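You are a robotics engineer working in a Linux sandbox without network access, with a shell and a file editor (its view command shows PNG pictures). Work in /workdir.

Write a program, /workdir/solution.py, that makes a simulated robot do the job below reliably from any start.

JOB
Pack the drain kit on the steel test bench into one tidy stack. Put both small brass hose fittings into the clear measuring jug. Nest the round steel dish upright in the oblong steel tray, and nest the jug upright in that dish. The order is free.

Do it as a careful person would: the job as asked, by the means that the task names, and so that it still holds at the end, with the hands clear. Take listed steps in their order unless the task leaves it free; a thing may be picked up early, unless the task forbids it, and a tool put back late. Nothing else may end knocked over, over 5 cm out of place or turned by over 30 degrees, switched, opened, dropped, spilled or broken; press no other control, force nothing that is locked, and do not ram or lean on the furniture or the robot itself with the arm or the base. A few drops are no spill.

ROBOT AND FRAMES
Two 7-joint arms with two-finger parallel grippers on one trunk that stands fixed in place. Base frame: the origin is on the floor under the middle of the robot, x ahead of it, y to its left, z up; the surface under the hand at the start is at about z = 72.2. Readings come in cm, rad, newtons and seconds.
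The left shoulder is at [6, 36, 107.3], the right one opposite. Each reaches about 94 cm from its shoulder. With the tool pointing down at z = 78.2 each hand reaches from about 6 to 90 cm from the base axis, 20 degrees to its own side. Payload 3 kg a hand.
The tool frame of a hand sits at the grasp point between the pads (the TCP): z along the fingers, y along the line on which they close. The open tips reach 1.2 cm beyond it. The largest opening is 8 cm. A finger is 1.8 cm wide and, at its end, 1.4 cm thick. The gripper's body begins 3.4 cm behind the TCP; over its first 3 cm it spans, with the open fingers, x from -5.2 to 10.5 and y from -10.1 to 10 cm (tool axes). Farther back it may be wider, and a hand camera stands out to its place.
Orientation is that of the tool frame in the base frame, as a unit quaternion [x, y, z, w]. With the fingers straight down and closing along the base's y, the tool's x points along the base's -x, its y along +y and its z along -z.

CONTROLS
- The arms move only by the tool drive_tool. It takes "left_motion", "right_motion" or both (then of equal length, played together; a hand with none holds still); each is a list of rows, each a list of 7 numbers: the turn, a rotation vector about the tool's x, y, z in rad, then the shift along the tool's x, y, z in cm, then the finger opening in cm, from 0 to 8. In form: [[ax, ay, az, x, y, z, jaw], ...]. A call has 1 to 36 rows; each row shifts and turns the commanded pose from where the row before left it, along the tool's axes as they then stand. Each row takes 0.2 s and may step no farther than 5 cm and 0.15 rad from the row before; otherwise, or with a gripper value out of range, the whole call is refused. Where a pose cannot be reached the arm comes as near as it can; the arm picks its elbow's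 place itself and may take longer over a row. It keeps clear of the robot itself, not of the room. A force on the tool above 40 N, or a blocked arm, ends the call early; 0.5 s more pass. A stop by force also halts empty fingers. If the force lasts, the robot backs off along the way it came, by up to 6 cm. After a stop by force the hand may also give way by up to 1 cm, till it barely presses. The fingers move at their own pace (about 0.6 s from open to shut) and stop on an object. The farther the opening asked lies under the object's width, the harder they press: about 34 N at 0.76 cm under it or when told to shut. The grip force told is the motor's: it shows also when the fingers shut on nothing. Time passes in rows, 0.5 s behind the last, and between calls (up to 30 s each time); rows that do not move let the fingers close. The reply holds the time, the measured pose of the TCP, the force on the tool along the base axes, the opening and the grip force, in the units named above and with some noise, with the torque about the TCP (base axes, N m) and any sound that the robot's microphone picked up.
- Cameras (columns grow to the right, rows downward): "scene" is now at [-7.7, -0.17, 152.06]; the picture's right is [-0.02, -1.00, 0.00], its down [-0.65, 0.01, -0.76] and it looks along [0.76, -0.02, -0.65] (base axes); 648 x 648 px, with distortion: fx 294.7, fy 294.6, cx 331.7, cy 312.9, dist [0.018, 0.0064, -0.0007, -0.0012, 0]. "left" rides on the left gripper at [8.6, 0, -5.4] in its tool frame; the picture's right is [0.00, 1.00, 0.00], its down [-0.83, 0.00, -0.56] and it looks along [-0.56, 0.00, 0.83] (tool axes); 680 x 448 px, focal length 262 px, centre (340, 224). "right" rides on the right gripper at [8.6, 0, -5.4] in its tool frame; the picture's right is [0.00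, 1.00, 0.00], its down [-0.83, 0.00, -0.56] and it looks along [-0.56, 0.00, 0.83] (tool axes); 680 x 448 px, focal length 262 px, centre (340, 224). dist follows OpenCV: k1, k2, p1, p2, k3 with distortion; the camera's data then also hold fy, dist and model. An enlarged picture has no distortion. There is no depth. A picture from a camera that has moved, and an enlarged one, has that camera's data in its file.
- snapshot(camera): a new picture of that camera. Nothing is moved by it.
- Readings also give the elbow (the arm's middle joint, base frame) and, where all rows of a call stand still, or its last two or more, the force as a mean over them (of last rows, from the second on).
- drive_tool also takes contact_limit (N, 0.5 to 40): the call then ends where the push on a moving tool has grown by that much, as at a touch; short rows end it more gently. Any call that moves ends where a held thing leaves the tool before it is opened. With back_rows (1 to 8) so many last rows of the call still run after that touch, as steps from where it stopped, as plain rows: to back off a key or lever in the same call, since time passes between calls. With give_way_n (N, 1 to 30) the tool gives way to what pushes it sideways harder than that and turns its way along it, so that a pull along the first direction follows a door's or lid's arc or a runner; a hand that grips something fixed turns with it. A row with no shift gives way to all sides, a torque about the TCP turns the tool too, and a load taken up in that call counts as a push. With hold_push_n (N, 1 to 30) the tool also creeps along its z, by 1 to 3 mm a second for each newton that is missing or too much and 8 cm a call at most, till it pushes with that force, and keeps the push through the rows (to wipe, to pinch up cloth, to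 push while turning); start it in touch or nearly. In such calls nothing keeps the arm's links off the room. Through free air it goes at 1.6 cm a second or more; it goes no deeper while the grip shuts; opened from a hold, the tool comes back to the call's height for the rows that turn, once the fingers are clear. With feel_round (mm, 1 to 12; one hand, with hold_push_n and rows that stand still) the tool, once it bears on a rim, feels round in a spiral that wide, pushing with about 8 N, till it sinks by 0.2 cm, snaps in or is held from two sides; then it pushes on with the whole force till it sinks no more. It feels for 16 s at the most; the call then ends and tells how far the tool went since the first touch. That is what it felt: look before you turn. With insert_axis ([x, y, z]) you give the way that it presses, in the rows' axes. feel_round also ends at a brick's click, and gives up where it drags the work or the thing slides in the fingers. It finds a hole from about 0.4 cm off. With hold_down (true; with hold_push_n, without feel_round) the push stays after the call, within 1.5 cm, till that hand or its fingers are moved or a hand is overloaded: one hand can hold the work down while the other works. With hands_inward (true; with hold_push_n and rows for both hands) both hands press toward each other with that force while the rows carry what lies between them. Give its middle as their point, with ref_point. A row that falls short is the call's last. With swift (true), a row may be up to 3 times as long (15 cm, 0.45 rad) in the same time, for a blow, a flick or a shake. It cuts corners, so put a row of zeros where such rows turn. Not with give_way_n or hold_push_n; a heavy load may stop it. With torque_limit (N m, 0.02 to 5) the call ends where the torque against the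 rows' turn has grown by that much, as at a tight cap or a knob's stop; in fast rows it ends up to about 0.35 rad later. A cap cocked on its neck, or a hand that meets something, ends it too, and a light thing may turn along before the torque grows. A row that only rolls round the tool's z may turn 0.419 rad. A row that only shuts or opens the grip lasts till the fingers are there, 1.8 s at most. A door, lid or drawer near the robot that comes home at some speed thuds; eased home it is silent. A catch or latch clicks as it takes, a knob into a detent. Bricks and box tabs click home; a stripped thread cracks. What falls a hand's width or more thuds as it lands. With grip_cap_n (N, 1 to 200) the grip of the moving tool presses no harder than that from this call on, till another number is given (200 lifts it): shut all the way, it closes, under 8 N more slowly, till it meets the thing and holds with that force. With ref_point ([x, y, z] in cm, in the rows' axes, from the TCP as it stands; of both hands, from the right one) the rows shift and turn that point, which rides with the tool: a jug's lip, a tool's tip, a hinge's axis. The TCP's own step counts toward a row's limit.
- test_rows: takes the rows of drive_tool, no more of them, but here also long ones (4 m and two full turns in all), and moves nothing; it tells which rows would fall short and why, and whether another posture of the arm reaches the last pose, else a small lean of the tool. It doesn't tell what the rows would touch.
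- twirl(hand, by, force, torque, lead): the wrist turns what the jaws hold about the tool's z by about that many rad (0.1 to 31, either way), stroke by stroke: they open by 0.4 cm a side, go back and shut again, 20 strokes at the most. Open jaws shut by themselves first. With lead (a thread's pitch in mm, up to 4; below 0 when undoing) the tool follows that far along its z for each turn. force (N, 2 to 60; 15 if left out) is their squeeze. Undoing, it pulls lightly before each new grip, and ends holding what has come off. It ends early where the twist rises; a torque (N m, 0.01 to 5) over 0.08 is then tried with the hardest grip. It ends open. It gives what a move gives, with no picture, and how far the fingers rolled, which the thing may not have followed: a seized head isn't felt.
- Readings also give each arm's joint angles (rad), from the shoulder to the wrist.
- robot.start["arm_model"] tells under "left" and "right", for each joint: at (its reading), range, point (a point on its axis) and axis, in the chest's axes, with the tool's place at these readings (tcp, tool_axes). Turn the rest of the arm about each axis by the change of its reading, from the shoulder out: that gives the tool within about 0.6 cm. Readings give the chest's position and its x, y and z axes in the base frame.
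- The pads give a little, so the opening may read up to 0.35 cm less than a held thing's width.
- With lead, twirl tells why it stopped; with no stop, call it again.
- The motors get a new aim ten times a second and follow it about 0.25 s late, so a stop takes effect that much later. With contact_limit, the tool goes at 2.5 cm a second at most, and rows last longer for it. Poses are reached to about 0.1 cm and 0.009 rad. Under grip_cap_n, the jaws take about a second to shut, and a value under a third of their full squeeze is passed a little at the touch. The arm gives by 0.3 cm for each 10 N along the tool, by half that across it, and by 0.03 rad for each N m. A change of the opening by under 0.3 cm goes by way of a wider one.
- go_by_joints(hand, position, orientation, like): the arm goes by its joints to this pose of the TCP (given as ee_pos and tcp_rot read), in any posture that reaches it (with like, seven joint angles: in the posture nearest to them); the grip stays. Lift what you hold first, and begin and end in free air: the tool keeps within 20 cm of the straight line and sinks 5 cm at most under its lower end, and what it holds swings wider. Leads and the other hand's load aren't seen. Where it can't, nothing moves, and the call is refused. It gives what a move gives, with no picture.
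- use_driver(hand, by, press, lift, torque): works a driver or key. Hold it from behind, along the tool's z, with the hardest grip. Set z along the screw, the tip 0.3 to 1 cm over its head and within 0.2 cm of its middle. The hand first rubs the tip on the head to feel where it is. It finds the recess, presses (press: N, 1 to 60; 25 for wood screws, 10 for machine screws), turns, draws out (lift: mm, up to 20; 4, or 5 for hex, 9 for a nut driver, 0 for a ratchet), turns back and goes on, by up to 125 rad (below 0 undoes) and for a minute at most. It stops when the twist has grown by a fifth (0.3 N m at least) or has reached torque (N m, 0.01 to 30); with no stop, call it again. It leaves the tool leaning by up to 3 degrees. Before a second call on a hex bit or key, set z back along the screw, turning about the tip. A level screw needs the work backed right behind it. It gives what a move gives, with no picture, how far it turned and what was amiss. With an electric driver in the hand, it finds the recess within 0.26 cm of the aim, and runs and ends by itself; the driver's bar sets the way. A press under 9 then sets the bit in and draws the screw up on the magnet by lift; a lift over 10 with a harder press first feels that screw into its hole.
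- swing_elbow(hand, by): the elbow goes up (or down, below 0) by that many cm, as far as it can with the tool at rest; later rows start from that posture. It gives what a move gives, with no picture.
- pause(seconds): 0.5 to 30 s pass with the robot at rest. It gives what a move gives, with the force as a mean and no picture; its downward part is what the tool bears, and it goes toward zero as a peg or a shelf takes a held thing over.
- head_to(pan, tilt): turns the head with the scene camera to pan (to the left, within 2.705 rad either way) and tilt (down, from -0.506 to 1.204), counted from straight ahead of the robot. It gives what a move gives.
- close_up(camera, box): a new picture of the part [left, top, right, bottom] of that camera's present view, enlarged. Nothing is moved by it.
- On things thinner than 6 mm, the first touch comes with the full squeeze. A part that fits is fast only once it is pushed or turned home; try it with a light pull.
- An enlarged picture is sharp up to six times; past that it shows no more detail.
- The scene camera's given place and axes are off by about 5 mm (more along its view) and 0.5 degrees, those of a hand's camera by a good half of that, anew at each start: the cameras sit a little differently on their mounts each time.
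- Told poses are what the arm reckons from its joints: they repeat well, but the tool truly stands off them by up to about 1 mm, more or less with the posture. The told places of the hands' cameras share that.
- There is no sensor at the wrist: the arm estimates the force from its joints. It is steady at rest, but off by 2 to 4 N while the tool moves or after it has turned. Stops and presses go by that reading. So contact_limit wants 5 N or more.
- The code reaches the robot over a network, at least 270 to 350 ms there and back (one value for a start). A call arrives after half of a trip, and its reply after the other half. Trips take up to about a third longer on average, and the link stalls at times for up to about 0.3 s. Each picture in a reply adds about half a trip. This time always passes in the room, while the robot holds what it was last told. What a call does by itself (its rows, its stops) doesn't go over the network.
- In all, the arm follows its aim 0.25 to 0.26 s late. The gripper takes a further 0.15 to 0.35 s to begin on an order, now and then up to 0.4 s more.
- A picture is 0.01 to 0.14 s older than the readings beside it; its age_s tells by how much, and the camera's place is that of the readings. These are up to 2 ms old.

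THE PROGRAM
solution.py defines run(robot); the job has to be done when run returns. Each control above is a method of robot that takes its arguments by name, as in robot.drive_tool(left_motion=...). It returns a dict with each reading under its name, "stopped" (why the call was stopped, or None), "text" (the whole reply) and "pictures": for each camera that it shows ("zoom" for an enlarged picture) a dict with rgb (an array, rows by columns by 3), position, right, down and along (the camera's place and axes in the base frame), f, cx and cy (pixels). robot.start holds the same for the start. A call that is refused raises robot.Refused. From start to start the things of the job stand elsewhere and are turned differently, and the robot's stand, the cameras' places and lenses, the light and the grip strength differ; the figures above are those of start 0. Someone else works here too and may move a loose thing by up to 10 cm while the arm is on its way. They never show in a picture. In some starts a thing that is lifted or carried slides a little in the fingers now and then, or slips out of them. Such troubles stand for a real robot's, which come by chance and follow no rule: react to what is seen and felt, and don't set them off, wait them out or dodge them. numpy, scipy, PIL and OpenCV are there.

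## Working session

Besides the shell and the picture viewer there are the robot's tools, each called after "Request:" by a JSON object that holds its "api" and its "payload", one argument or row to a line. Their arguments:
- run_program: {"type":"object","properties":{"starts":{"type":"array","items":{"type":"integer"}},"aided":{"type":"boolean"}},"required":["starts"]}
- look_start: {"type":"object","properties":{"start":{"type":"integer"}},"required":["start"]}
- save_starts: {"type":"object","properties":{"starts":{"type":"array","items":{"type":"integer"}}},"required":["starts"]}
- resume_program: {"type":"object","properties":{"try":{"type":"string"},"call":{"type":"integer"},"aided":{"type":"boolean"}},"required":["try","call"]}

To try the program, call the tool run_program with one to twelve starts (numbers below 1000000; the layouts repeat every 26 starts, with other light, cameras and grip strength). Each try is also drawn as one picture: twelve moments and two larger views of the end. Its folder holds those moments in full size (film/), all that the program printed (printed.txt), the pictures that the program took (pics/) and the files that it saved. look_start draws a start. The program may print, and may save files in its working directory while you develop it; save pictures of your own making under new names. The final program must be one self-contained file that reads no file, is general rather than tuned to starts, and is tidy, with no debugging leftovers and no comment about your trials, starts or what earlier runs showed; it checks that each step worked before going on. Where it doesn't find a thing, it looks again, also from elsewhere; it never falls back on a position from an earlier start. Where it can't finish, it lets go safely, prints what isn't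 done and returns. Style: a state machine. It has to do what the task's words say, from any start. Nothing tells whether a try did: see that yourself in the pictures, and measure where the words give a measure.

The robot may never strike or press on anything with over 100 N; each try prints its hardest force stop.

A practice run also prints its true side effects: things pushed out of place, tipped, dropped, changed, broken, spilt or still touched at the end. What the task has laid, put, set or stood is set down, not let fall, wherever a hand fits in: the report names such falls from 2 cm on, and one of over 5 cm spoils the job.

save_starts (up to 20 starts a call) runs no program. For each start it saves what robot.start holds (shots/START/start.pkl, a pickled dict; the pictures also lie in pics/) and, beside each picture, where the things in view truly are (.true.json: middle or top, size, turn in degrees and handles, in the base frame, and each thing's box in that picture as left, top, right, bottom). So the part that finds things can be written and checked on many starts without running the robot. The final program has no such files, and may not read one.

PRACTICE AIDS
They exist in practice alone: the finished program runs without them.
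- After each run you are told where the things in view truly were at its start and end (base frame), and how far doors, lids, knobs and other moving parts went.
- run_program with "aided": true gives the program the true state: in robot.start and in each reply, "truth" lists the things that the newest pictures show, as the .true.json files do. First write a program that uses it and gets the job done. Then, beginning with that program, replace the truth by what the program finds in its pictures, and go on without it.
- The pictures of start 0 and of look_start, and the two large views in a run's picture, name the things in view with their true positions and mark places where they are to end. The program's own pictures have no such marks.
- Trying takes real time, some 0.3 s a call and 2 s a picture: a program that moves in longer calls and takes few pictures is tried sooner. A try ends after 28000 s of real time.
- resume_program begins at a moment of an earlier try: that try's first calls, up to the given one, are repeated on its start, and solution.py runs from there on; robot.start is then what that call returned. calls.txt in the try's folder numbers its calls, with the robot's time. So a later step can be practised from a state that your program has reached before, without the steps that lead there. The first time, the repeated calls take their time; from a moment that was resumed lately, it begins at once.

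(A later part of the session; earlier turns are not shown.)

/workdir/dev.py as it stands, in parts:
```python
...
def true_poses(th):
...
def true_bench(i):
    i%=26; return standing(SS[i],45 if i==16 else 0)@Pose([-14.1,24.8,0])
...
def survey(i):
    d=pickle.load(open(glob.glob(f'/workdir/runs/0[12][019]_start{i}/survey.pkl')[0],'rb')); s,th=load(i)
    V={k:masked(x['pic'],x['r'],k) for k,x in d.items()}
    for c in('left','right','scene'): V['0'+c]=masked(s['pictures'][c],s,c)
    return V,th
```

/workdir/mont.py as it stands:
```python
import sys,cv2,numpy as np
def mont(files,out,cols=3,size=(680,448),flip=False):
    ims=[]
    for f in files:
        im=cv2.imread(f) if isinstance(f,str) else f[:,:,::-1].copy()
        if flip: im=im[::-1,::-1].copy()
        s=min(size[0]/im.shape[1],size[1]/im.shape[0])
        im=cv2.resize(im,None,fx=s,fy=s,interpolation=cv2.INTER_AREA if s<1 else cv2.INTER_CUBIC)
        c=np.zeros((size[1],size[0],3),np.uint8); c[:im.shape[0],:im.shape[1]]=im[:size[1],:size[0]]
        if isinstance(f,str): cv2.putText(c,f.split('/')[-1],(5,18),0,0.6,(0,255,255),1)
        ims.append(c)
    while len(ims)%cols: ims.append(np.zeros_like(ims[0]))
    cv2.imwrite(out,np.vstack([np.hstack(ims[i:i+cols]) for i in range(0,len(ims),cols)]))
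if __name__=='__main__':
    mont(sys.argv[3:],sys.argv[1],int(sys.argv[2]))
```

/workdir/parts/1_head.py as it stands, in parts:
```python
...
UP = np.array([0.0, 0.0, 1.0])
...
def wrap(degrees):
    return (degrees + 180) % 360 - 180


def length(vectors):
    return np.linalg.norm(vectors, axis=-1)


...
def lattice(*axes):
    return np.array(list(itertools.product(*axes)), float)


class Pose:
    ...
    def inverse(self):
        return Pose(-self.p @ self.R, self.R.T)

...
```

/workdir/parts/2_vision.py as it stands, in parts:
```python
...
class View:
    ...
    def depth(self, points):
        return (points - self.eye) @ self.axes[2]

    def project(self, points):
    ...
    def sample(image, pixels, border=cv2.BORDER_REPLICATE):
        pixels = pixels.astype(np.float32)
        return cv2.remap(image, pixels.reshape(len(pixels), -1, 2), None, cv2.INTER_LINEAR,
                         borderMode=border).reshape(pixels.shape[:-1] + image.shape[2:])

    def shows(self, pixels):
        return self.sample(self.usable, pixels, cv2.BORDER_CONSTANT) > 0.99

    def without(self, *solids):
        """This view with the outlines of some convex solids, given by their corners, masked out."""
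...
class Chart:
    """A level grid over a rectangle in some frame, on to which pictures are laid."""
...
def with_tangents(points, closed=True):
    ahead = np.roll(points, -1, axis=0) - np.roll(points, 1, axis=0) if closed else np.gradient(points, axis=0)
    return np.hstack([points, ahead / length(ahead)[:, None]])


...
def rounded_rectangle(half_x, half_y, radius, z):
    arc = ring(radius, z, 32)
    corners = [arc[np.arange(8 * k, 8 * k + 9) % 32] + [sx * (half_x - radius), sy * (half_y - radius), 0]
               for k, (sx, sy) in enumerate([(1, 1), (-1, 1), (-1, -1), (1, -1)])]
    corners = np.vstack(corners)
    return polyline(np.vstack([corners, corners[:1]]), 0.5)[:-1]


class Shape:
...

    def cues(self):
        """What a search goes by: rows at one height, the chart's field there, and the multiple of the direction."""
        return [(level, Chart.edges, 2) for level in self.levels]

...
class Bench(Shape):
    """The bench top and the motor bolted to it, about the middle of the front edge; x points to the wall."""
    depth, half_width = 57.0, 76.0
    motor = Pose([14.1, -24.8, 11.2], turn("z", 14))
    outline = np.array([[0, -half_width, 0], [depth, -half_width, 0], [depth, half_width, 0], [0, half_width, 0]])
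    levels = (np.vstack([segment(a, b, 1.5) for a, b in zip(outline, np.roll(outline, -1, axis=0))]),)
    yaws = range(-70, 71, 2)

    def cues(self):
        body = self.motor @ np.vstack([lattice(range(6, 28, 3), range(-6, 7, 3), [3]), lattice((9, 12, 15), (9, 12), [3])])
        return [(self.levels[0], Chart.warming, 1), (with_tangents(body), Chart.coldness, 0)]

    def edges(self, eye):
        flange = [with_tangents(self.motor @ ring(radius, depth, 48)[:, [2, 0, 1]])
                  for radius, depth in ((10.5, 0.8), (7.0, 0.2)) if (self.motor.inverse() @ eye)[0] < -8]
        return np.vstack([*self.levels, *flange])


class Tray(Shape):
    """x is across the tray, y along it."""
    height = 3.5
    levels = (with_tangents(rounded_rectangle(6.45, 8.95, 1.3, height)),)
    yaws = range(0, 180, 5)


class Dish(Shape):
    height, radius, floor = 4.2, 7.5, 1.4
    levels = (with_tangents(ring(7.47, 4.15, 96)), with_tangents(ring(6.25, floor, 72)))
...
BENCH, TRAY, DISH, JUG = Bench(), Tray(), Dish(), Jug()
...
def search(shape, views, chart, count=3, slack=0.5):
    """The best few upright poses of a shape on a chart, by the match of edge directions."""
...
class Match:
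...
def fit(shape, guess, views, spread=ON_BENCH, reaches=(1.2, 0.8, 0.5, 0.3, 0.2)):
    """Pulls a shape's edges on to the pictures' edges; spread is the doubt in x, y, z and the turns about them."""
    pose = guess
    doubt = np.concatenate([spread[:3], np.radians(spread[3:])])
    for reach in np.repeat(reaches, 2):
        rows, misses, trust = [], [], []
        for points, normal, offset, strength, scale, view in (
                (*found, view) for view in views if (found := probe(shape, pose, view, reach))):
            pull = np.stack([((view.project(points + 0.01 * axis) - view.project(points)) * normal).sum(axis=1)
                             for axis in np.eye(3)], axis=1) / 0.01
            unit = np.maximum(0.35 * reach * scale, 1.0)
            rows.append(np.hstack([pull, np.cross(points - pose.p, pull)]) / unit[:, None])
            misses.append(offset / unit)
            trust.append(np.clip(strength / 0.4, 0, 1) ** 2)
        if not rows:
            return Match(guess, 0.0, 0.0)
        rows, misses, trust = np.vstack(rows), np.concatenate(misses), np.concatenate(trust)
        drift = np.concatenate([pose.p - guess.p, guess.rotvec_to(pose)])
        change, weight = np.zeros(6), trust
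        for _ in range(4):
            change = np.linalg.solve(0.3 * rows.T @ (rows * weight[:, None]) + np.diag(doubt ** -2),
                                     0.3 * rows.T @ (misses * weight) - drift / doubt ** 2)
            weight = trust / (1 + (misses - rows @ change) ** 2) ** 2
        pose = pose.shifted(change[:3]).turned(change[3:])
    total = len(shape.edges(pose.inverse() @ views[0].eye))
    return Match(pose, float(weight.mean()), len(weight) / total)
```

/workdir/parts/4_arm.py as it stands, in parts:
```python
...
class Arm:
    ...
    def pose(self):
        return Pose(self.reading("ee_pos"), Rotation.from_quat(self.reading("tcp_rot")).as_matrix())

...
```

View /workdir/v/a.png

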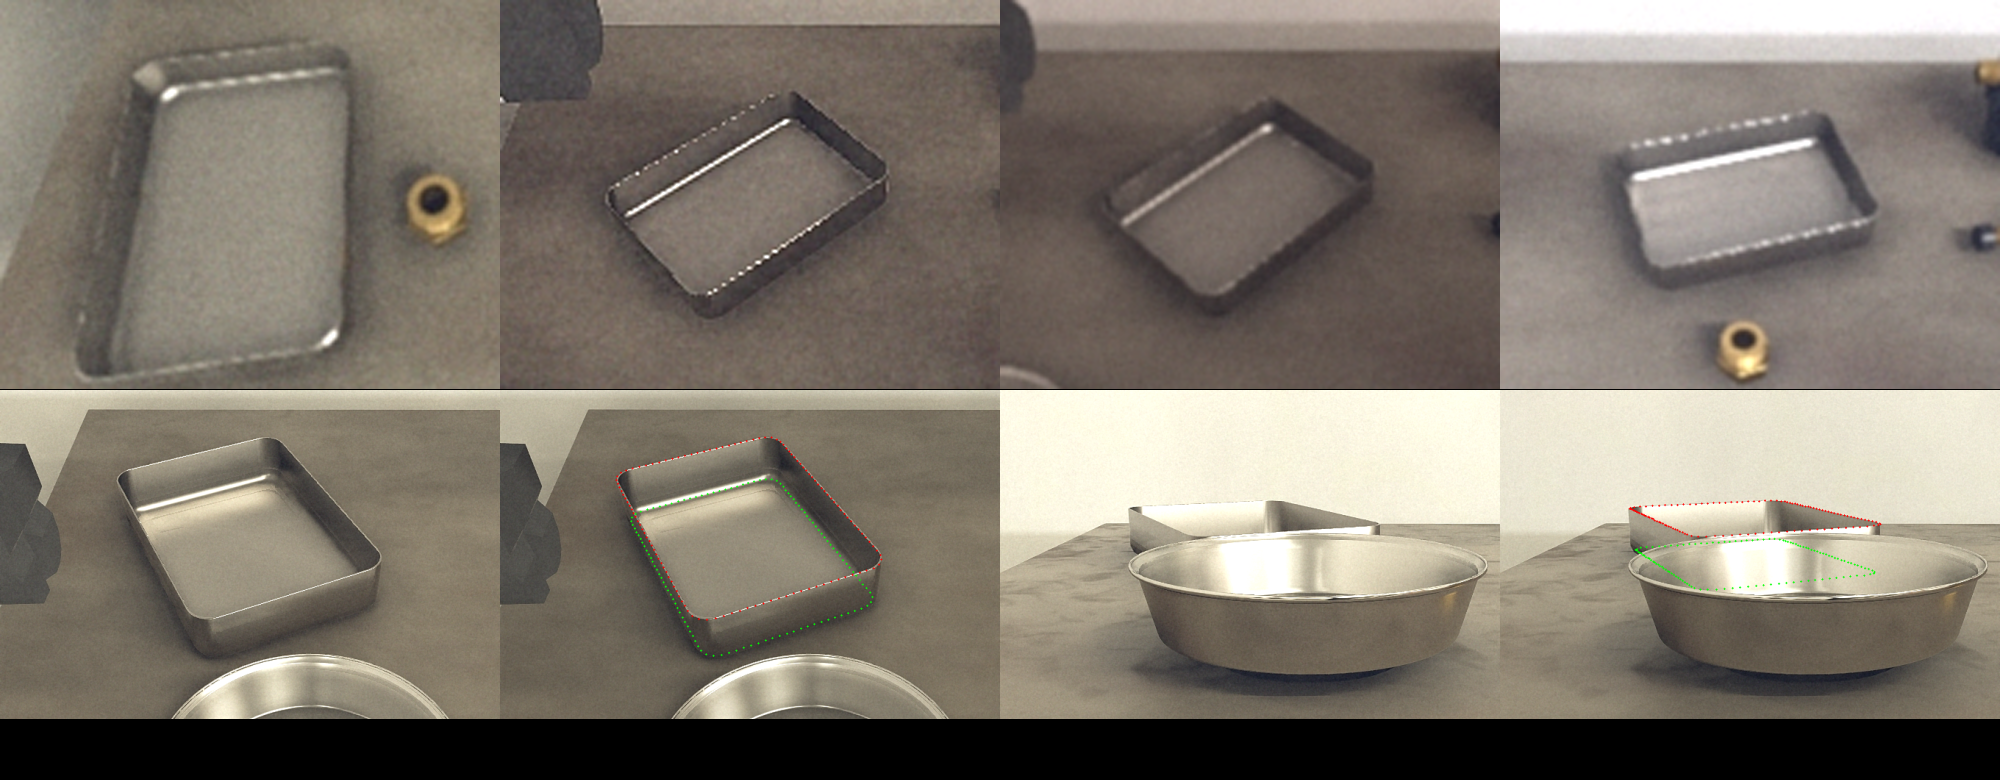

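```bash
cd /workdir && python3 - <<'E'
s=open('parts/2_vision.py').read()
s=s.replace('''    yaws = range(0, 180, 5)
''','''    yaws = range(0, 180, 5)

    def cues(self):
        return super().cues() + [(with_tangents(rounded_rectangle(6.1, 8.6, 1.2, 0.6))[::2], Chart.edges, 2)]
''')
s=s.replace('''    return Match(pose, float(weight.mean()), len(weight) / total)''','''    stretches = np.array([part.mean() for part in np.array_split(weight, min(10, len(weight)))])
    return Match(pose, float(np.exp(np.log(stretches + 0.1).mean()) - 0.1), len(weight) / total)''')
s=s.replace('''    def cues(self):
        body = self.motor''','''    hulls = (motor @ lattice((0, 32), (-10, 10), (-10, 8)), motor @ lattice((6, 17.5), (9, 17), (-4.8, 6)))

    def cues(self):
        body = self.motor''').replace("    yaws = range(-70, 71, 2)\n\n    hulls","    yaws = range(-70, 71, 2)\n    hulls")
open('parts/2_vision.py','w').write(s)
E
cat > t7.py <<'E'
from dev import *
for i in range(26):
    V,th=survey(i); tb=true_bench(i); T=true_poses(th); views=[V[k].without(*[tb@h for h in BENCH.hulls]) for k in('left','right')]
    ch=Chart(tb,(-8,-84),(65,84),0.4); o=[]; t=time.time()
    for n,sh in(('tray',TRAY),('dish',DISH),('jug',JUG)):
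        ms=[max((fit(sh,g,[v]) for v in views),key=lambda m:m.share*min(1,m.seen/0.8)) for g in search(sh,views,ch,4)]
        sc=[m.share*min(1,m.seen/0.8) for m in ms]
        ok=[length(m.pose.p-T[n].p)<1.5 for m in ms]
        k=ok.index(True) if any(ok) else -1
        bad=max([m for m,x in zip(sc,ok) if not x]+[0])
        e=ms[k].pose.p-T[n].p; dy=wrap((ms[k].pose.yaw-T[n].yaw)*(2 if n=='tray' else 1))/(2 if n=='tray' else 1) if n!='dish' else 0
        o.append(f"{n}#{k} {e[0]:5.2f} {e[1]:5.2f} {dy:5.1f} s{sc[k]:.2f}/{bad:.2f} |")
    print(i,*o,round(time.time()-t,1))
E
time python3 t7.py
```

```text
0 tray#0 -0.80 -0.05  -0.4 s0.60/0.33 | dish#0 -0.15 -0.26   0.0 s0.70/0.24 | jug#0 -0.62 -0.27   1.3 s0.48/0.23 | 4.0
1 tray#0 -0.47 -0.11  -0.0 s0.76/0.35 | dish#0 -0.43 -0.20   0.0 s0.84/0.20 | jug#0 -0.33  0.03   1.2 s0.47/0.25 | 4.2
2 tray#0 -0.28  0.39  -0.6 s0.80/0.35 | dish#0 -0.35  0.38   0.0 s0.57/0.21 | jug#0 -0.44  0.13  -0.7 s0.46/0.25 | 3.9
3 tray#0 -0.12 -0.09   0.1 s0.78/0.37 | dish#0 -0.01 -0.15   0.0 s0.71/0.24 | jug#0 -0.27  0.36  -0.8 s0.50/0.21 | 3.5
4 tray#0  0.33  0.50   0.3 s0.86/0.38 | dish#0  0.36  0.16   0.0 s0.69/0.25 | jug#0  0.04  0.36  -0.8 s0.59/0.21 | 3.9
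5 tray#0 -0.54 -0.11  -0.2 s0.81/0.46 | dish#0  0.00  0.05   0.0 s0.59/0.19 | jug#0  0.66 -0.46   1.0 s0.54/0.19 | 3.8
6 tray#0 -0.70  0.11  -0.7 s0.50/0.64 | dish#0 -0.47 -0.06   0.0 s0.72/0.27 | jug#0 -0.01  0.38   1.0 s0.52/0.26 | 3.4
7 tray#0 -0.61  0.37  -0.8 s0.79/0.40 | dish#0 -0.48  0.12   0.0 s0.67/0.18 | jug#0  0.16 -0.60  -2.4 s0.49/0.23 | 3.5
8 tray#0 -0.07 -0.30   0.4 s0.74/0.35 | dish#0  0.20 -0.01   0.0 s0.52/0.23 | jug#0  0.10  0.02   0.3 s0.49/0.26 | 3.4
9 tray#0 -0.43  0.42   0.3 s0.79/0.58 | dish#0 -0.35  0.02   0.0 s0.55/0.24 | jug#0 -0.38 -0.11   1.0 s0.42/0.23 | 3.4
10 tray#0 -0.52  0.54   0.1 s0.85/0.33 | dish#0 -0.37  0.36   0.0 s0.73/0.20 | jug#0 -0.32  0.84   1.3 s0.46/0.18 | 3.0
11 tray#0 -0.62  0.17   0.6 s0.69/0.55 | dish#0 -0.40 -0.02   0.0 s0.38/0.23 | jug#0 -0.12 -0.10   1.5 s0.40/0.23 | 3.6
12 tray#0  0.51  0.21  -0.7 s0.76/0.43 | dish#0 -0.01 -0.33   0.0 s0.65/0.21 | jug#0  0.17 -0.03  -0.1 s0.42/0.23 | 3.6
13 tray#-1 -2.15  0.10   0.2 s0.52/0.52 | dish#0 -0.46  0.58   0.0 s0.44/0.24 | jug#0 -0.23 -0.26  -0.7 s0.46/0.22 | 3.7
14 tray#0  0.11  0.24  -0.4 s0.69/0.48 | dish#0 -0.16  0.03   0.0 s0.74/0.24 | jug#0 -0.21  0.45  -1.0 s0.55/0.19 | 3.5
15 tray#0 -0.07 -0.31  -0.4 s0.62/0.48 | dish#0 -0.21  0.36   0.0 s0.75/0.24 | jug#0 -0.13  0.19   2.6 s0.48/0.25 | 3.8
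16 tray#0 -0.09  0.17   0.2 s0.72/0.33 | dish#0 -0.39  0.12   0.0 s0.81/0.20 | jug#0 -0.06  0.04   0.5 s0.48/0.19 | 3.3
17 tray#0 -0.11 -0.02  -0.8 s0.68/0.50 | dish#0  0.29 -0.05   0.0 s0.71/0.25 | jug#0  0.23  0.26   2.1 s0.53/0.24 | 3.3
18 tray#0  0.22  0.67   0.1 s0.52/0.34 | dish#0 -0.55  0.15   0.0 s0.71/0.18 | jug#0 -0.50  0.20   2.3 s0.47/0.24 | 3.8
19 tray#0 -0.40 -0.31  -0.1 s0.68/0.49 | dish#0 -0.33 -0.42   0.0 s0.74/0.20 | jug#0 -0.32 -0.21  -0.5 s0.46/0.21 | 3.7
20 tray#0  0.18  0.32  -0.2 s0.69/0.33 | dish#0 -0.18  0.43   0.0 s0.77/0.22 | jug#0 -0.18 -0.05 -102.1 s0.44/0.23 | 3.5
21 tray#0 -0.22 -1.06  -0.7 s0.63/0.43 | dish#0 -0.07 -0.20   0.0 s0.58/0.24 | jug#0 -0.22 -0.82  -0.1 s0.49/0.24 | 3.3
22 tray#0 -0.15  0.13  -0.2 s0.72/0.35 | dish#0  0.27 -0.30   0.0 s0.73/0.22 | jug#0  0.29 -0.03  -1.5 s0.46/0.20 | 3.6
23 tray#0  0.47  0.02  -0.2 s0.71/0.41 | dish#0 -0.63 -0.13   0.0 s0.71/0.24 | jug#0  0.13 -0.10  -1.4 s0.49/0.24 | 3.3
24 tray#0 -0.13 -0.23   0.0 s0.73/0.51 | dish#0  0.05  0.34   0.0 s0.43/0.25 | jug#0  0.08  0.06  -0.1 s0.40/0.26 | 3.5
25 tray#0 -0.29 -0.24  -0.6 s0.79/0.49 | dish#0 -0.22 -0.23   0.0 s0.66/0.21 | jug#0 -0.27 -0.40   0.6 s0.46/0.23 | 3.6
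real	1m44.209s
user	1m40.944s
sys	0m1.112s
```

```bash
cd /workdir && cat > t8.py <<'E'
from dev import *
rows=[]
for i in range(26):
    V,th=survey(i); tb=true_bench(i)
    tr={n[-6:]:np.array(th[n]['centre']) for n in('brass hose nipple','brass hose union')}
    for k in('left','right'):
        v=V[k]; top=tb@lattice(np.arange(3,55,2.),np.arange(-73,74,2.),[0]); px=v.project(top); sh=v.shows(px)
        w0=np.median(v.sample(v.warmth,px)[sh]); r0=np.median(v.sample(v.redness,px)[sh])
        m=(v.warmth-w0>0.25)&(v.usable>0)
        m=ndimage.binary_fill_holes(m); lab,n=ndimage.label(m); dt=ndimage.distance_transform_edt(m)
        for j in range(1,n+1):
            b=lab==j
            if b.sum()<8: continue
            yy,xx=np.nonzero(b); ray=np.append((np.array([xx.mean(),yy.mean()])-v.centre)/v.focal,1)@v.axes
            if ray[2]>-0.1: continue
            d=(73.8-v.eye[2])/ray[2]; P=v.eye+d*ray; q=tb.inverse()@P
            if not(0<q[0]<57 and abs(q[1])<76): continue
            sc=v.focal[0]/d; area=b.sum()/sc**2/length(ray)
            name=min(tr,key=lambda t:length(tr[t]-P)); e=length(tr[name]-P)
            rows.append((name if e<2.5 else 'other',i,k,q[0],q[1],e,area,2*dt[b].max()/sc,np.median(v.warmth[b])-w0,np.median(v.redness[b])-r0))
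for nm in('nipple',' union'):
    R=[r for r in rows if r[0]==nm]; a=np.array([r[5:] for r in R]); print(nm,len(R),len({r[1] for r in R})); print(np.percentile(a,[0,5,25,50,75,95,100],axis=0))
    for r in R:
        if r[6]<5.5: print('  small',r[1:3],np.array(r[3:]))
for r in rows:
    if r[0]=='other' and r[6]>3.8 and r[9]<0.5*r[8]: print(r[1:3],np.array(r[3:]))
E
time python3 t8.py | head -90
```

```text
nipple 38 26
[[0.11 0.25 0.67 0.26 0.03]
 [0.16 0.96 1.07 0.27 0.06]
 [0.24 4.81 1.76 0.33 0.1 ]
 [0.52 5.47 2.15 0.34 0.11]
 [0.67 6.56 2.67 0.35 0.11]
 [1.05 7.06 2.88 0.37 0.12]
 [1.75 7.42 2.93 0.37 0.14]]
  small (0, 'right') [  6.96 -12.81   0.65   5.3    1.83   0.35   0.1 ]
  small (1, 'left') [12.55 -6.72  1.17  0.25  0.67  0.26  0.03]
  small (1, 'right') [12.38 -5.35  0.81  4.87  2.01  0.35  0.1 ]
  small (2, 'right') [  9.54 -22.99   0.58   5.23   2.07   0.37   0.1 ]
  small (3, 'left') [16.33 -1.26  1.75  1.11  1.66  0.31  0.14]
  small (3, 'right') [15.71 -2.31  0.91  4.13  1.65  0.34  0.1 ]
  small (4, 'left') [ 15.25 -10.96   0.68   0.33   0.7    0.26   0.04]
  small (4, 'right') [14.63 -9.95  0.59  3.89  1.86  0.33  0.11]
  small (5, 'right') [ 11.87 -12.57   0.33   3.99   1.8    0.33   0.1 ]
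  small (6, 'left') [20.94 -1.15  0.49  4.74  2.38  0.33  0.11]
  small (6, 'right') [20.95 -0.53  0.9   5.41  2.24  0.36  0.1 ]
  small (7, 'right') [5.37 3.81 0.6  4.4  1.53 0.33 0.11]
  small (15, 'left') [5.96 1.75 0.23 5.43 2.34 0.34 0.11]
  small (15, 'right') [5.72 1.21 0.55 4.9  1.54 0.33 0.1 ]
  small (19, 'right') [  4.32 -14.14   0.29   5.33   1.7    0.34   0.11]
  small (20, 'left') [17.56  7.33  0.65  1.07  1.13  0.27  0.06]
  small (21, 'right') [ 6.53 -2.86  0.68  4.93  1.56  0.32  0.1 ]
  small (22, 'left') [13.49 -0.62  0.6   5.4   2.66  0.34  0.11]
  small (25, 'left') [13.69  0.11  1.03  4.79  2.39  0.34  0.11]
 union 53 26
[[ 0.15  0.28  0.64  0.28  0.06]
 [ 0.19  1.93  1.2   0.28  0.09]
 [ 0.36  5.98  2.    0.3   0.1 ]
 [ 0.53  8.41  3.12  0.32  0.1 ]
 [ 0.67  9.25  3.32  0.33  0.1 ]
 [ 1.26 10.    3.71  0.35  0.11]
 [ 1.84 10.42  3.81  0.35  0.12]]
  small (0, 'right') [ 8.76 48.8   1.12  4.66  1.72  0.33  0.09]
  small (3, 'left') [ 7.7  41.38  0.24  5.39  1.31  0.32  0.11]
  small (6, 'right') [ 6.71 48.64  0.42  3.69  2.    0.35  0.11]
  small (12, 'right') [22.84 38.24  1.34  4.78  1.57  0.32  0.1 ]
  small (14, 'right') [14.07 53.55  0.53  5.33  2.17  0.35  0.11]
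  small (15, 'right') [13.15 46.42  0.96  1.07  1.02  0.29  0.06]
  small (15, 'right') [14.25 45.76  0.67  0.56  0.69  0.28  0.06]
  small (17, 'left') [ 7.29 49.76  0.15  5.31  1.4   0.32  0.1 ]
  small (17, 'right') [ 7.64 48.91  0.92  3.86  2.23  0.34  0.11]
  small (18, 'right') [ 8.63 39.93  1.84  0.28  0.64  0.3   0.12]
  small (18, 'right') [ 9.36 42.5   1.81  2.51  1.61  0.34  0.1 ]
  small (19, 'left') [10.77 45.35  0.82  5.    1.36  0.32  0.1 ]
  small (19, 'right') [11.41 46.54  0.85  3.46  1.65  0.31  0.08]
(13, 'left') [33.94 34.28 29.19  4.19  1.35  0.35  0.13]
(22, 'right') [33.7  34.17 34.49  3.97  1.54  0.36  0.12]
real	0m17.586s
user	0m15.024s
sys	0m1.215s
```

```bash
cd /workdir && cat >> parts/2_vision.py <<'E'


# ---------------------------------------------------------------- finding things by colour

def bench_tone(view, bench):
    """The warmth, redness and lightness of the bare bench top in this picture."""
    points = bench @ lattice(np.arange(2, BENCH.depth, 1.5), np.arange(2 - BENCH.half_width, BENCH.half_width, 1.5), [0])
    pixels = view.project(points[view.depth(points) > 1])
    pixels = pixels[view.shows(pixels)]
    tones = np.stack([view.sample(layer, pixels) for layer in (view.warmth, view.redness, view.grey)], axis=1)
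    low, high = np.percentile(tones[:, 0], (50, 85))
    return np.median(tones[(tones[:, 0] >= low) & (tones[:, 0] <= high)], axis=0)


def brass_spots(view, chart, bench, height=1.6):
    """The middle and the width of each patch of brass, as if it lay at that height over the chart."""
    warmth, redness, _ = bench_tone(view, bench)
    pixels = chart.pixels(view, height)
    warmer, redder = view.sample(view.warmth, pixels) - warmth, view.sample(view.redness, pixels) - redness
    brass = (warmer > 0.13) & (redder < 0.55 * warmer) & view.shows(pixels)
    brass = ndimage.binary_fill_holes(ndimage.binary_closing(brass, iterations=int(0.5 / chart.cell)))
    labels, count = ndimage.label(ndimage.binary_opening(brass, iterations=int(0.4 / chart.cell)))
    inset = ndimage.distance_transform_edt(brass) * chart.cell
    patches = (labels == label for label in range(1, count + 1))
    return [(chart.points[patch].mean(axis=0), 2 * inset[patch].max()) for patch in patches
            if np.percentile(warmer[patch], 75) > 0.2]
E
cat > t8.py <<'E'
from dev import *
rows=[]
for i in range(26):
    V,th=survey(i); tb=true_bench(i)
    tr={n[-6:]:np.array(th[n]['centre'])[:2] for n in('brass hose nipple','brass hose union')}
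    ch=Chart(tb,(-2,-76),(57,78),0.15); best={}; oth=[]
    for k in('left','right'):
        for P,w in brass_spots(V[k],ch,tb):
            name=min(tr,key=lambda t:length(tr[t]-P[:2])); e=length(tr[name]-P[:2])
            if e<2.5: best.setdefault(name,[]).append((round(float(w),1),round(float(e),1)))
            elif w>1.9: oth.append((k[0],*[int(x) for x in (tb.inverse()@P)[:2]],round(float(w),1)))
    print(i,best,oth)
E
time python3 t8.py | head -90
```

```text
0 {' union': [(3.5, 0.1), (3.2, 0.9)], 'nipple': [(3.1, 0.4)]} [('l', 24, 11, 2.3), ('l', 53, 30, 2.1), ('r', 24, 12, 2.0), ('r', 32, 31, 2.0)]
1 {'nipple': [(1.3, 1.0), (2.0, 0.7)], ' union': [(3.4, 0.4), (3.5, 0.3)]} [('l', 33, 9, 2.0), ('r', 52, 3, 2.0), ('r', 33, 10, 1.9), ('r', 52, 14, 2.1)]
2 {' union': [(3.6, 0.2), (3.6, 0.6)], 'nipple': [(3.1, 0.3)]} [('l', 34, 12, 2.1), ('r', 54, 6, 2.1), ('r', 53, 17, 2.3)]
3 {'nipple': [(0.9, 1.9), (2.2, 0.8)], ' union': [(3.4, 0.2), (3.6, 1.0)]} [('l', 24, 16, 2.1), ('l', 53, 34, 2.1)]
4 {'nipple': [(1.3, 0.5), (2.2, 0.7)], ' union': [(3.5, 0.4), (3.6, 0.7)]} [('r', 54, 2, 2.1), ('r', 54, 13, 2.3)]
5 {' union': [(3.4, 0.6), (3.4, 0.9)], 'nipple': [(2.1, 0.4)]} [('r', 54, 4, 2.1), ('r', 54, 15, 2.0)]
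6 {'nipple': [(2.8, 0.5), (2.7, 0.9)], ' union': [(3.5, 0.4), (2.0, 0.4)]} [('l', 24, 8, 2.3), ('l', 33, 27, 2.0), ('l', 53, 26, 2.3), ('r', 24, 9, 2.1)]
7 {' union': [(3.4, 0.5), (3.2, 0.3)], 'nipple': [(3.0, 0.5)]} [('l', 28, 0, 1.9), ('l', 37, 18, 2.1)]
8 {' union': [(3.5, 0.5), (3.5, 0.4)], 'nipple': [(3.1, 0.2)]} [('l', 33, 11, 2.0)]
9 {' union': [(3.5, 0.3), (3.3, 1.1)], 'nipple': [(3.2, 0.1)]} [('l', 24, 7, 2.2), ('l', 53, 25, 2.3), ('l', 33, 26, 2.1), ('r', 24, 8, 2.1), ('r', 33, 27, 2.0)]
10 {' union': [(3.5, 0.6), (3.2, 0.4)], 'nipple': [(3.2, 0.9)]} [('l', 24, -3, 1.9), ('l', 33, 15, 2.1), ('r', 54, 9, 2.3)]
11 {' union': [(3.6, 0.4), (3.6, 0.8)], 'nipple': [(3.1, 0.2)]} [('l', 24, 5, 2.3), ('l', 53, 22, 2.5), ('l', 33, 23, 2.1), ('r', 24, 4, 2.2), ('r', 54, 19, 2.0), ('r', 33, 24, 2.1)]
12 {' union': [(3.6, 0.7), (3.4, 1.4)], 'nipple': [(3.2, 0.4)]} [('l', 25, 3, 2.2), ('l', 34, 22, 2.0), ('r', 25, 4, 2.1), ('r', 55, 19, 2.1)]
13 {'nipple': [(3.1, 0.6), (3.1, 0.2)], ' union': [(3.6, 0.4), (3.2, 1.1)]} [('l', 24, 15, 2.3), ('l', 54, 23, 2.0), ('l', 33, 34, 2.2), ('l', 54, 34, 2.4), ('r', 24, 15, 2.1), ('r', 33, 34, 2.1), ('r', 53, 42, 1.9)]
14 {'nipple': [(3.2, 0.4), (3.2, 0.4)], ' union': [(3.6, 0.2), (2.8, 0.6)]} [('l', 24, 16, 2.3), ('l', 53, 25, 2.3), ('l', 53, 36, 2.1), ('r', 25, 17, 2.1), ('r', 34, 37, 2.0), ('r', 54, 44, 2.0)]
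15 {'nipple': [(2.7, 0.2), (3.0, 0.3)], ' union': [(3.6, 0.3), (2.6, 0.5)]} [('l', 24, 13, 2.2), ('l', 54, 33, 2.2)]
16 {' union': [(3.4, 0.4), (3.4, 0.5)], 'nipple': [(3.0, 0.2)]} [('l', 21, 0, 2.0), ('r', 21, 0, 2.1), ('r', 50, 13, 2.0)]
17 {' union': [(3.4, 0.3), (2.0, 0.9)], 'nipple': [(3.1, 0.0)]} [('l', 25, 16, 2.1), ('l', 54, 36, 2.0), ('r', 25, 16, 2.1), ('r', 54, 44, 2.0)]
18 {'nipple': [(3.0, 0.7), (3.2, 0.1)], ' union': [(3.5, 0.4), (2.5, 1.1)]} [('l', 24, 7, 2.3), ('l', 33, 27, 2.1), ('l', 53, 26, 2.7), ('r', 24, 8, 2.1), ('r', 34, 28, 2.1)]
19 {' union': [(3.4, 0.4), (2.8, 0.8)], 'nipple': [(3.0, 0.4)]} [('l', 24, 10, 2.2), ('l', 53, 29, 2.3), ('r', 25, 11, 2.0)]
20 {'nipple': [(2.3, 0.7), (3.2, 0.2)], ' union': [(3.6, 0.5), (3.5, 0.8)]} [('l', 24, 13, 2.3), ('l', 33, 33, 2.1), ('l', 53, 32, 2.6), ('r', 24, 14, 2.0), ('r', 54, 40, 1.9)]
21 {'nipple': [(3.2, 0.5), (3.0, 0.6)], ' union': [(3.5, 0.1), (3.6, 0.8)]} [('l', 53, 21, 2.3), ('l', 33, 23, 2.0), ('r', 24, 4, 2.0)]
22 {'nipple': [(3.0, 0.6), (3.2, 0.1)], ' union': [(3.6, 0.4)]} [('l', 25, 13, 2.3), ('l', 34, 32, 2.1), ('l', 54, 33, 2.1), ('r', 24, 14, 2.3), ('r', 33, 34, 2.4), ('r', 54, 41, 1.9)]
23 {' union': [(3.6, 0.5), (3.6, 0.5)], 'nipple': [(3.1, 0.2)]} [('r', 54, 9, 2.2), ('r', 54, 19, 2.0)]
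24 {' union': [(3.6, 0.5), (3.7, 0.1)], 'nipple': [(3.1, 0.1)]} [('l', 34, 10, 2.1), ('r', 53, 4, 2.2), ('r', 53, 15, 2.2)]
25 {'nipple': [(2.6, 1.0), (3.1, 0.1)], ' union': [(3.5, 0.5), (3.6, 0.2)]} [('l', 24, 1, 2.3), ('l', 33, 21, 2.0), ('r', 24, 3, 2.1), ('r', 53, 17, 2.5)]
real	0m24.929s
user	0m23.186s
sys	0m1.488s
```

```bash
cd /workdir && cat > /tmp/b.py <<'E'
from dev import *
ims=[];ims2=[]
for i,k,q in((1,'right',None),(3,'right',None),(4,'right',None),(5,'right',None),(20,'left',(53,32)),(22,'right',(33,34)),(14,'left',(24,16))):
    V,th=survey(i); v=V[k]; tb=true_bench(i)
    P=np.array(th['brass hose nipple']['centre']) if q is None else tb@[*q,1.6]
    u=v.project(P); x,y=int(u[0]),int(u[1]); sl=np.s_[max(0,y-30):y+30,max(0,x-30):x+30]
    w0=bench_tone(v,tb)[0]
    ims.append(np.clip(v.rgb*1.8,0,255).astype(np.uint8)[sl][::-1,::-1])
    ims2.append(cv2.applyColorMap(np.clip(128+(v.warmth-w0)*350,0,255).astype(np.uint8),cv2.COLORMAP_JET)[:,:,::-1][sl][::-1,::-1])
mont(ims+ims2,'v/a.png',7,(240,240))
E
python3 /tmp/b.py
```

```text
(no output)
```

View /workdir/v/a.png

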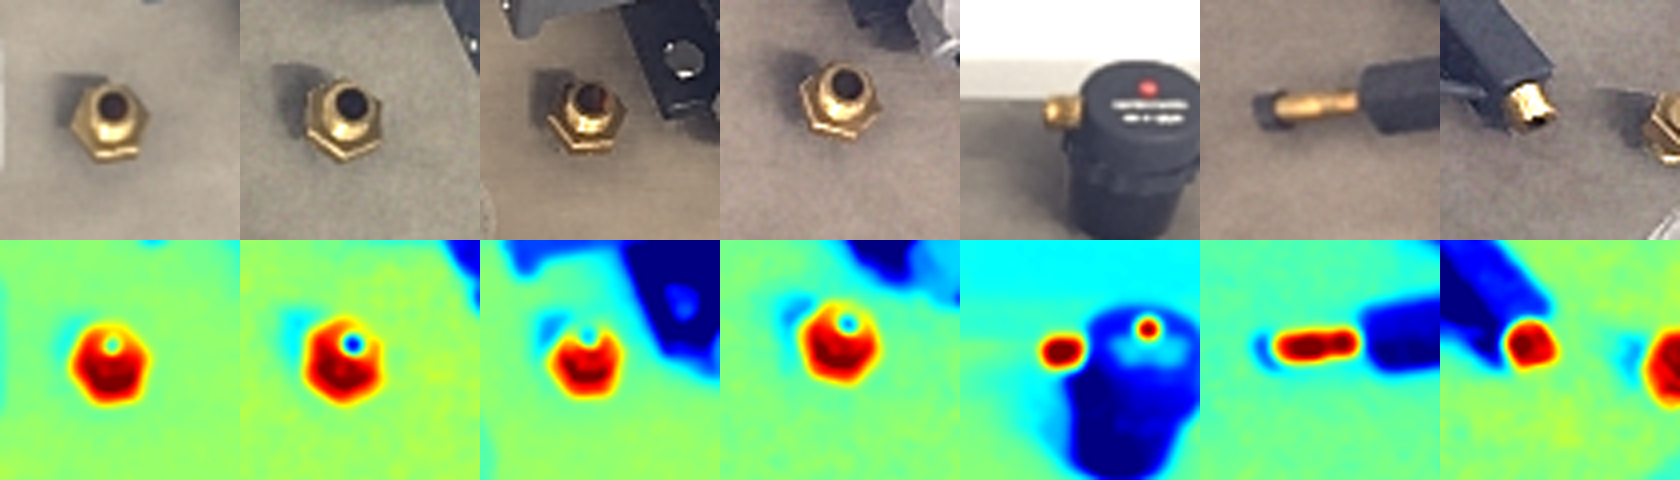

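```bash
cd /workdir && python3 - <<'E'
s=open('parts/2_vision.py').read()
s=s[:s.index("def brass_spots")]+'''def brass_spots(view, chart, bench, height=1.6):
    """The middle and the width of each patch of brass, as if it lay at that height over the chart.

    The brass ends of other tools are thinner than a fitting and join something black: such patches count as narrower.
    """
    warmth, redness, _ = bench_tone(view, bench)
    pixels = chart.pixels(view, height)
    warmer, redder = view.sample(view.warmth, pixels) - warmth, view.sample(view.redness, pixels) - redness
    brass = (warmer > 0.13) & (redder < 0.55 * warmer) & view.shows(pixels)
    by_black = ndimage.binary_dilation(warmer < -0.2, iterations=int(1.0 / chart.cell))
    brass = ndimage.binary_opening(ndimage.binary_closing(brass, iterations=2), iterations=2)
    spots = []
    for outline in cv2.findContours(np.uint8(brass), cv2.RETR_EXTERNAL, cv2.CHAIN_APPROX_SIMPLE)[0]:
        patch = cv2.fillConvexPoly(np.zeros(brass.shape, np.uint8), cv2.convexHull(outline), 1) > 0
        width, extent = np.sort(cv2.minAreaRect(outline)[1]) * chart.cell
        if np.percentile(warmer[patch], 75) > 0.2 and extent < 10:
            spots.append((chart.points[patch].mean(axis=0), width - min(0.6, 10 * by_black[patch].mean())))
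    return spots


def find_clutter(views, bench):
    """Points on the other things that lie about: those that look black or gaudy from every side."""
    chart = Chart(bench, (1, 1 - BENCH.half_width), (BENCH.depth, BENCH.half_width), 1.0)
    strange = []
    for view in views:
        warmth, redness, light = bench_tone(view, bench)
        mask = ((view.warmth < warmth - 0.17) & (view.grey < 0.9 * light)) | (view.redness > redness + 0.09)
        strange.append(np.float32(ndimage.binary_closing(ndimage.binary_opening(mask), iterations=3)))
    points, below = [], True
    for height in range(1, 11):
        pixels = [chart.pixels(view, height) for view in views]
        shown = np.array([view.shows(at) for view, at in zip(views, pixels)])
        plain = np.array([view.sample(mask, at) < 0.5 for view, mask, at in zip(views, strange, pixels)])
        layer = ~(plain & shown).any(axis=0) & (shown.sum(axis=0) >= 2) & below
        below = ndimage.binary_dilation(layer)
        points.append(chart.points[layer] + height * UP)
    return np.vstack(points)
'''
open('parts/2_vision.py','w').write(s)
E
sed -i 's/elif w>1.9/elif w>2.0/' t8.py; python3 t8.py
cat > t9.py <<'E'
from dev import *
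ims=[]
for i in (1,3,5,14,16,20,23,24):
    V,th=survey(i); tb=true_bench(i)
    P=find_clutter([V[k] for k in('left','right','0scene')],tb); q=tb.inverse()@P
    H=np.zeros((60,152)); np.maximum.at(H,(np.round(q[:,0]).astype(int),np.round(q[:,1]+76).astype(int)),q[:,2])
    ims.append(cv2.resize(cv2.applyColorMap((H*25).astype(np.uint8),cv2.COLORMAP_TURBO)[::-1,::-1,::-1],None,fx=5,fy=5,interpolation=0)); print(len(P))
mont(ims,'v/a.png',2,(765,305))
E
python3 t9.py
```

```text
0 {' union': [(2.8, 0.1), (2.6, 0.9)], 'nipple': [(3.0, 0.4)]} []
1 {' union': [(2.7, 0.4), (2.9, 0.3)], 'nipple': [(1.2, 1.0), (3.0, 0.6)]} []
2 {' union': [(3.1, 0.2), (3.6, 0.6)], 'nipple': [(3.1, 0.3)]} []
3 {' union': [(2.6, 0.2), (3.0, 1.0)], 'nipple': [(0.8, 1.9), (2.3, 0.7)]} []
4 {' union': [(2.8, 0.4), (3.0, 0.7)], 'nipple': [(1.3, 0.5), (2.4, 0.6)]} []
5 {' union': [(2.7, 0.6), (2.7, 0.9)], 'nipple': [(2.9, 0.5)]} []
6 {' union': [(2.7, 0.4), (2.0, 0.4)], 'nipple': [(2.4, 0.5), (2.9, 0.8)]} []
7 {' union': [(2.8, 0.5), (2.5, 0.3)], 'nipple': [(2.4, 0.5)]} []
8 {' union': [(3.0, 0.5), (3.5, 0.4)], 'nipple': [(2.4, 0.2)]} []
9 {' union': [(3.0, 0.3), (3.6, 1.1)], 'nipple': [(2.4, 0.1)]} []
10 {' union': [(2.9, 0.6), (3.1, 0.4)], 'nipple': [(3.3, 0.9)]} []
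11 {' union': [(3.6, 0.4), (3.6, 0.8)], 'nipple': [(3.1, 0.2)]} [('l', 53, 22, 2.1)]
12 {' union': [(3.6, 0.7), (3.4, 1.4)], 'nipple': [(3.2, 0.4)]} []
13 {' union': [(3.0, 0.4), (3.2, 1.0)], 'nipple': [(3.1, 0.5), (3.3, 0.2)]} []
14 {' union': [(2.9, 0.2), (2.7, 0.5)], 'nipple': [(3.2, 0.3), (3.2, 0.4)]} []
15 {' union': [(3.0, 0.3), (2.8, 0.4)], 'nipple': [(2.6, 0.3), (2.5, 0.3)]} []
16 {' union': [(2.8, 0.4), (2.8, 0.5)], 'nipple': [(3.0, 0.3)]} []
17 {' union': [(2.9, 0.3), (2.0, 0.9)], 'nipple': [(2.5, 0.0)]} []
18 {' union': [(3.1, 0.4), (3.1, 1.2)], 'nipple': [(2.5, 0.7), (3.1, 0.1)]} []
19 {' union': [(3.0, 0.4), (2.3, 1.1)], 'nipple': [(2.5, 0.4)]} []
20 {' union': [(2.7, 0.6), (3.4, 0.7)], 'nipple': [(2.2, 0.5), (3.2, 0.2)]} []
21 {' union': [(2.8, 0.1), (3.7, 0.8)], 'nipple': [(3.2, 0.5), (3.1, 0.6)]} [('r', 53, 18, 2.0)]
22 {' union': [(2.9, 0.4)], 'nipple': [(3.0, 0.6), (3.0, 0.1)]} []
23 {' union': [(3.0, 0.5), (3.6, 0.5)], 'nipple': [(2.5, 0.2)]} []
24 {' union': [(3.5, 0.5), (3.7, 0.1)], 'nipple': [(3.1, 0.1)]} []
25 {' union': [(2.9, 0.5), (3.5, 0.2)], 'nipple': [(2.4, 0.9), (3.0, 0.1)]} []
5180
5186
6125
5730
3112
3686
7571
4971
```

View /workdir/v/a.png

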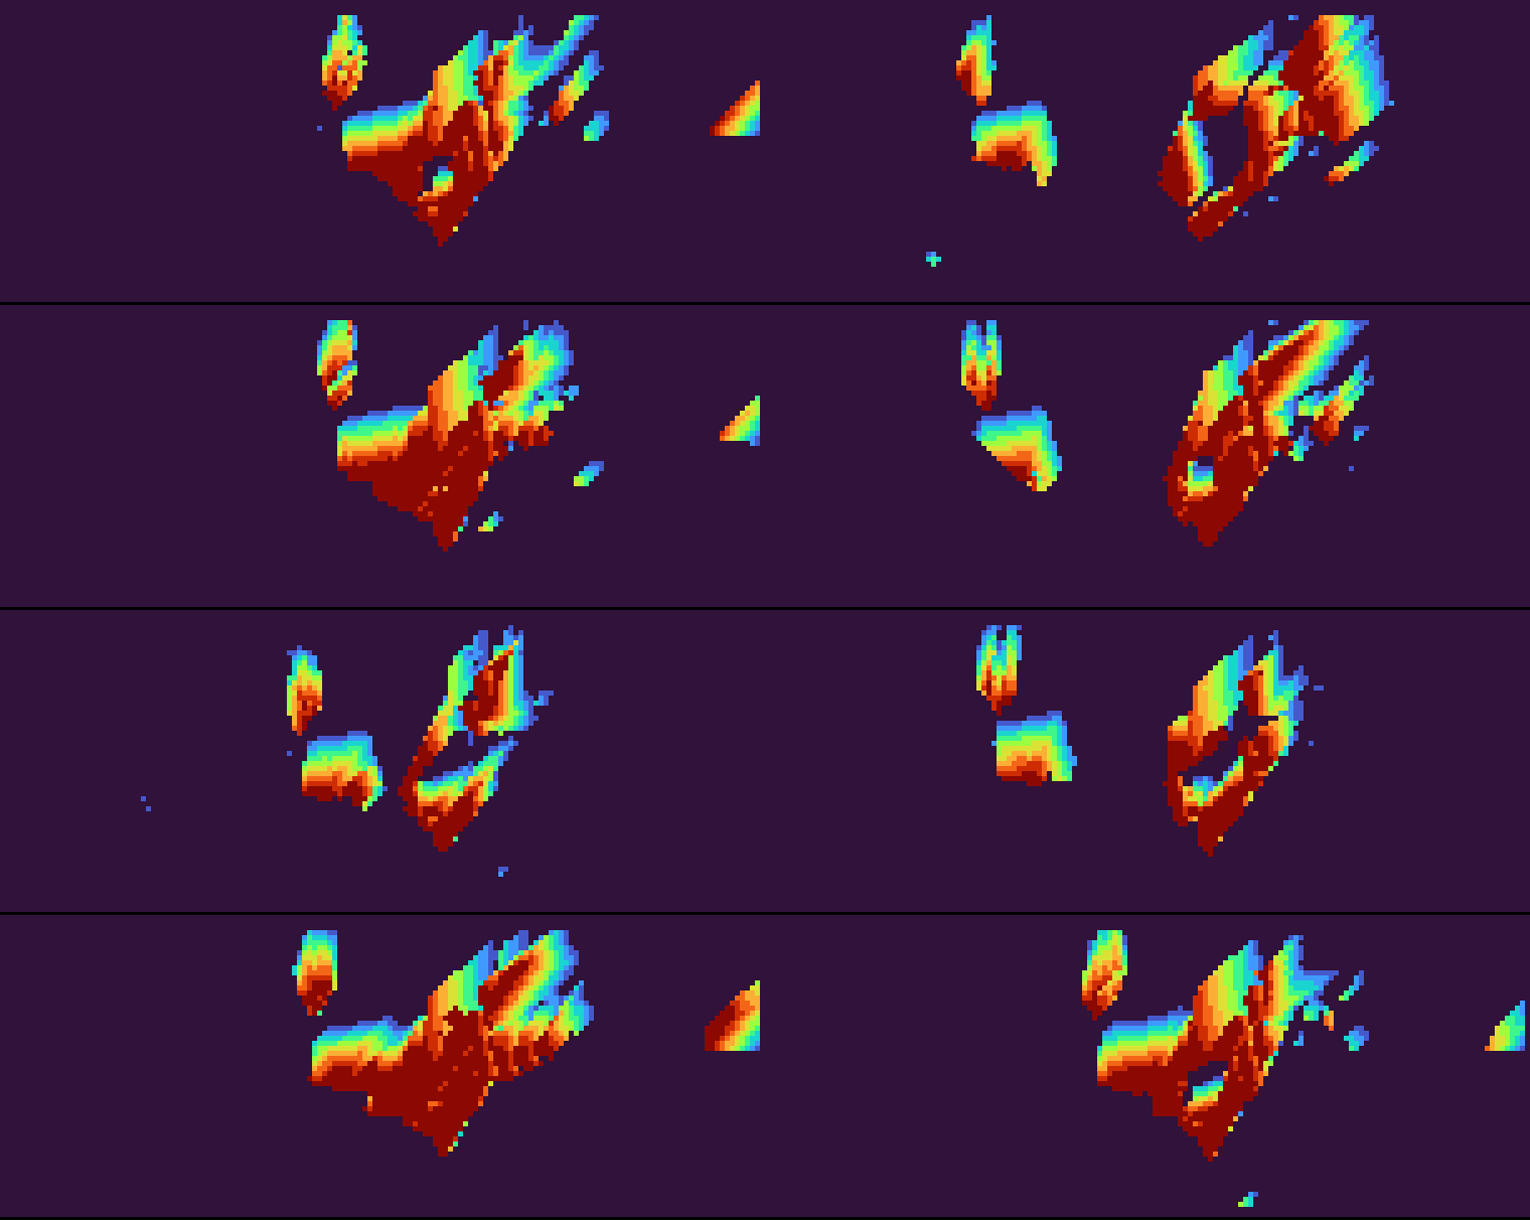

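```bash
cd /workdir && python3 - <<'E'
s=open('parts/2_vision.py').read()
s=s.replace("    by_black = ndimage.binary_dilation(warmer < -0.2, iterations=int(1.0 / chart.cell))\n","""    span = int(1.1 / chart.cell)
    by_black = ndimage.binary_dilation(ndimage.binary_erosion(warmer < -0.17, iterations=span), iterations=2 * span + 2)
""")
s=s.replace("""    points, below = [], True
""","""    points, layer = [], True
""").replace("""        layer = ~(plain & shown).any(axis=0) & (shown.sum(axis=0) >= 2) & below
        below = ndimage.binary_dilation(layer)
""","""        layer = layer & ~(plain & shown).any(axis=0) & (shown.sum(axis=0) >= 2)
""")
open('parts/2_vision.py','w').write(s)
E
python3 t8.py | awk '{print}' | sed "s/' union'/U/; s/'nipple'/N/" ; sed -i "s/find_clutter(\[V\[k\] for/find_clutter([V[k].without(*[tb@h for h in BENCH.hulls]) for/" t9.py; python3 t9.py
```

```text
0 {U: [(3.4, 0.1), (3.2, 0.9)], N: [(3.0, 0.4)]} []
1 {U: [(3.3, 0.4), (3.5, 0.3)], N: [(1.2, 1.0), (3.0, 0.6)]} []
2 {U: [(3.8, 0.2), (3.6, 0.6)], N: [(3.1, 0.3)]} [('r', 53, 17, 2.1)]
3 {U: [(3.2, 0.2), (3.6, 1.0)], N: [(0.8, 1.9), (2.9, 0.7)]} []
4 {U: [(3.4, 0.4), (3.6, 0.7)], N: [(1.3, 0.5), (2.4, 0.6)]} []
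5 {U: [(3.3, 0.6), (3.3, 0.9)], N: [(2.9, 0.5)]} []
6 {U: [(3.3, 0.4), (2.0, 0.4)], N: [(2.7, 0.5), (2.9, 0.8)]} []
7 {U: [(3.4, 0.5), (3.1, 0.3)], N: [(3.0, 0.5)]} []
8 {U: [(3.6, 0.5), (3.5, 0.4)], N: [(3.0, 0.2)]} []
9 {U: [(3.6, 0.3), (3.6, 1.1)], N: [(3.0, 0.1)]} []
10 {U: [(3.5, 0.6), (3.1, 0.4)], N: [(3.3, 0.9)]} []
11 {U: [(3.6, 0.4), (3.6, 0.8)], N: [(3.1, 0.2)]} [('l', 53, 22, 2.1)]
12 {U: [(3.6, 0.7), (3.4, 1.4)], N: [(3.2, 0.4)]} []
13 {U: [(3.6, 0.4), (3.2, 1.0)], N: [(3.1, 0.5), (3.3, 0.2)]} []
14 {U: [(3.5, 0.2), (2.7, 0.5)], N: [(3.2, 0.3), (3.2, 0.4)]} [('l', 53, 25, 2.1), ('r', 54, 44, 2.0)]
15 {U: [(3.6, 0.3), (2.8, 0.4)], N: [(3.2, 0.3), (3.1, 0.3)]} [('l', 54, 22, 2.0)]
16 {U: [(3.4, 0.4), (3.4, 0.5)], N: [(3.0, 0.3)]} []
17 {U: [(3.5, 0.3), (2.0, 0.9)], N: [(3.1, 0.0)]} []
18 {U: [(3.7, 0.4), (3.1, 1.2)], N: [(3.1, 0.7), (3.1, 0.1)]} []
19 {U: [(3.6, 0.4), (2.9, 1.1)], N: [(3.1, 0.4)]} []
20 {U: [(3.3, 0.6), (3.4, 0.7)], N: [(2.2, 0.5), (3.2, 0.2)]} []
21 {U: [(3.4, 0.1), (3.7, 0.8)], N: [(3.2, 0.5), (3.1, 0.6)]} []
22 {U: [(3.5, 0.4)], N: [(3.0, 0.6), (3.0, 0.1)]} []
23 {U: [(3.6, 0.5), (3.6, 0.5)], N: [(3.1, 0.2)]} []
24 {U: [(3.5, 0.5), (3.7, 0.1)], N: [(3.1, 0.1)]} [('r', 53, 15, 2.2)]
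25 {U: [(3.5, 0.5), (3.5, 0.2)], N: [(3.0, 0.9), (3.0, 0.1)]} []
632
650
993
810
707
686
1331
838
```

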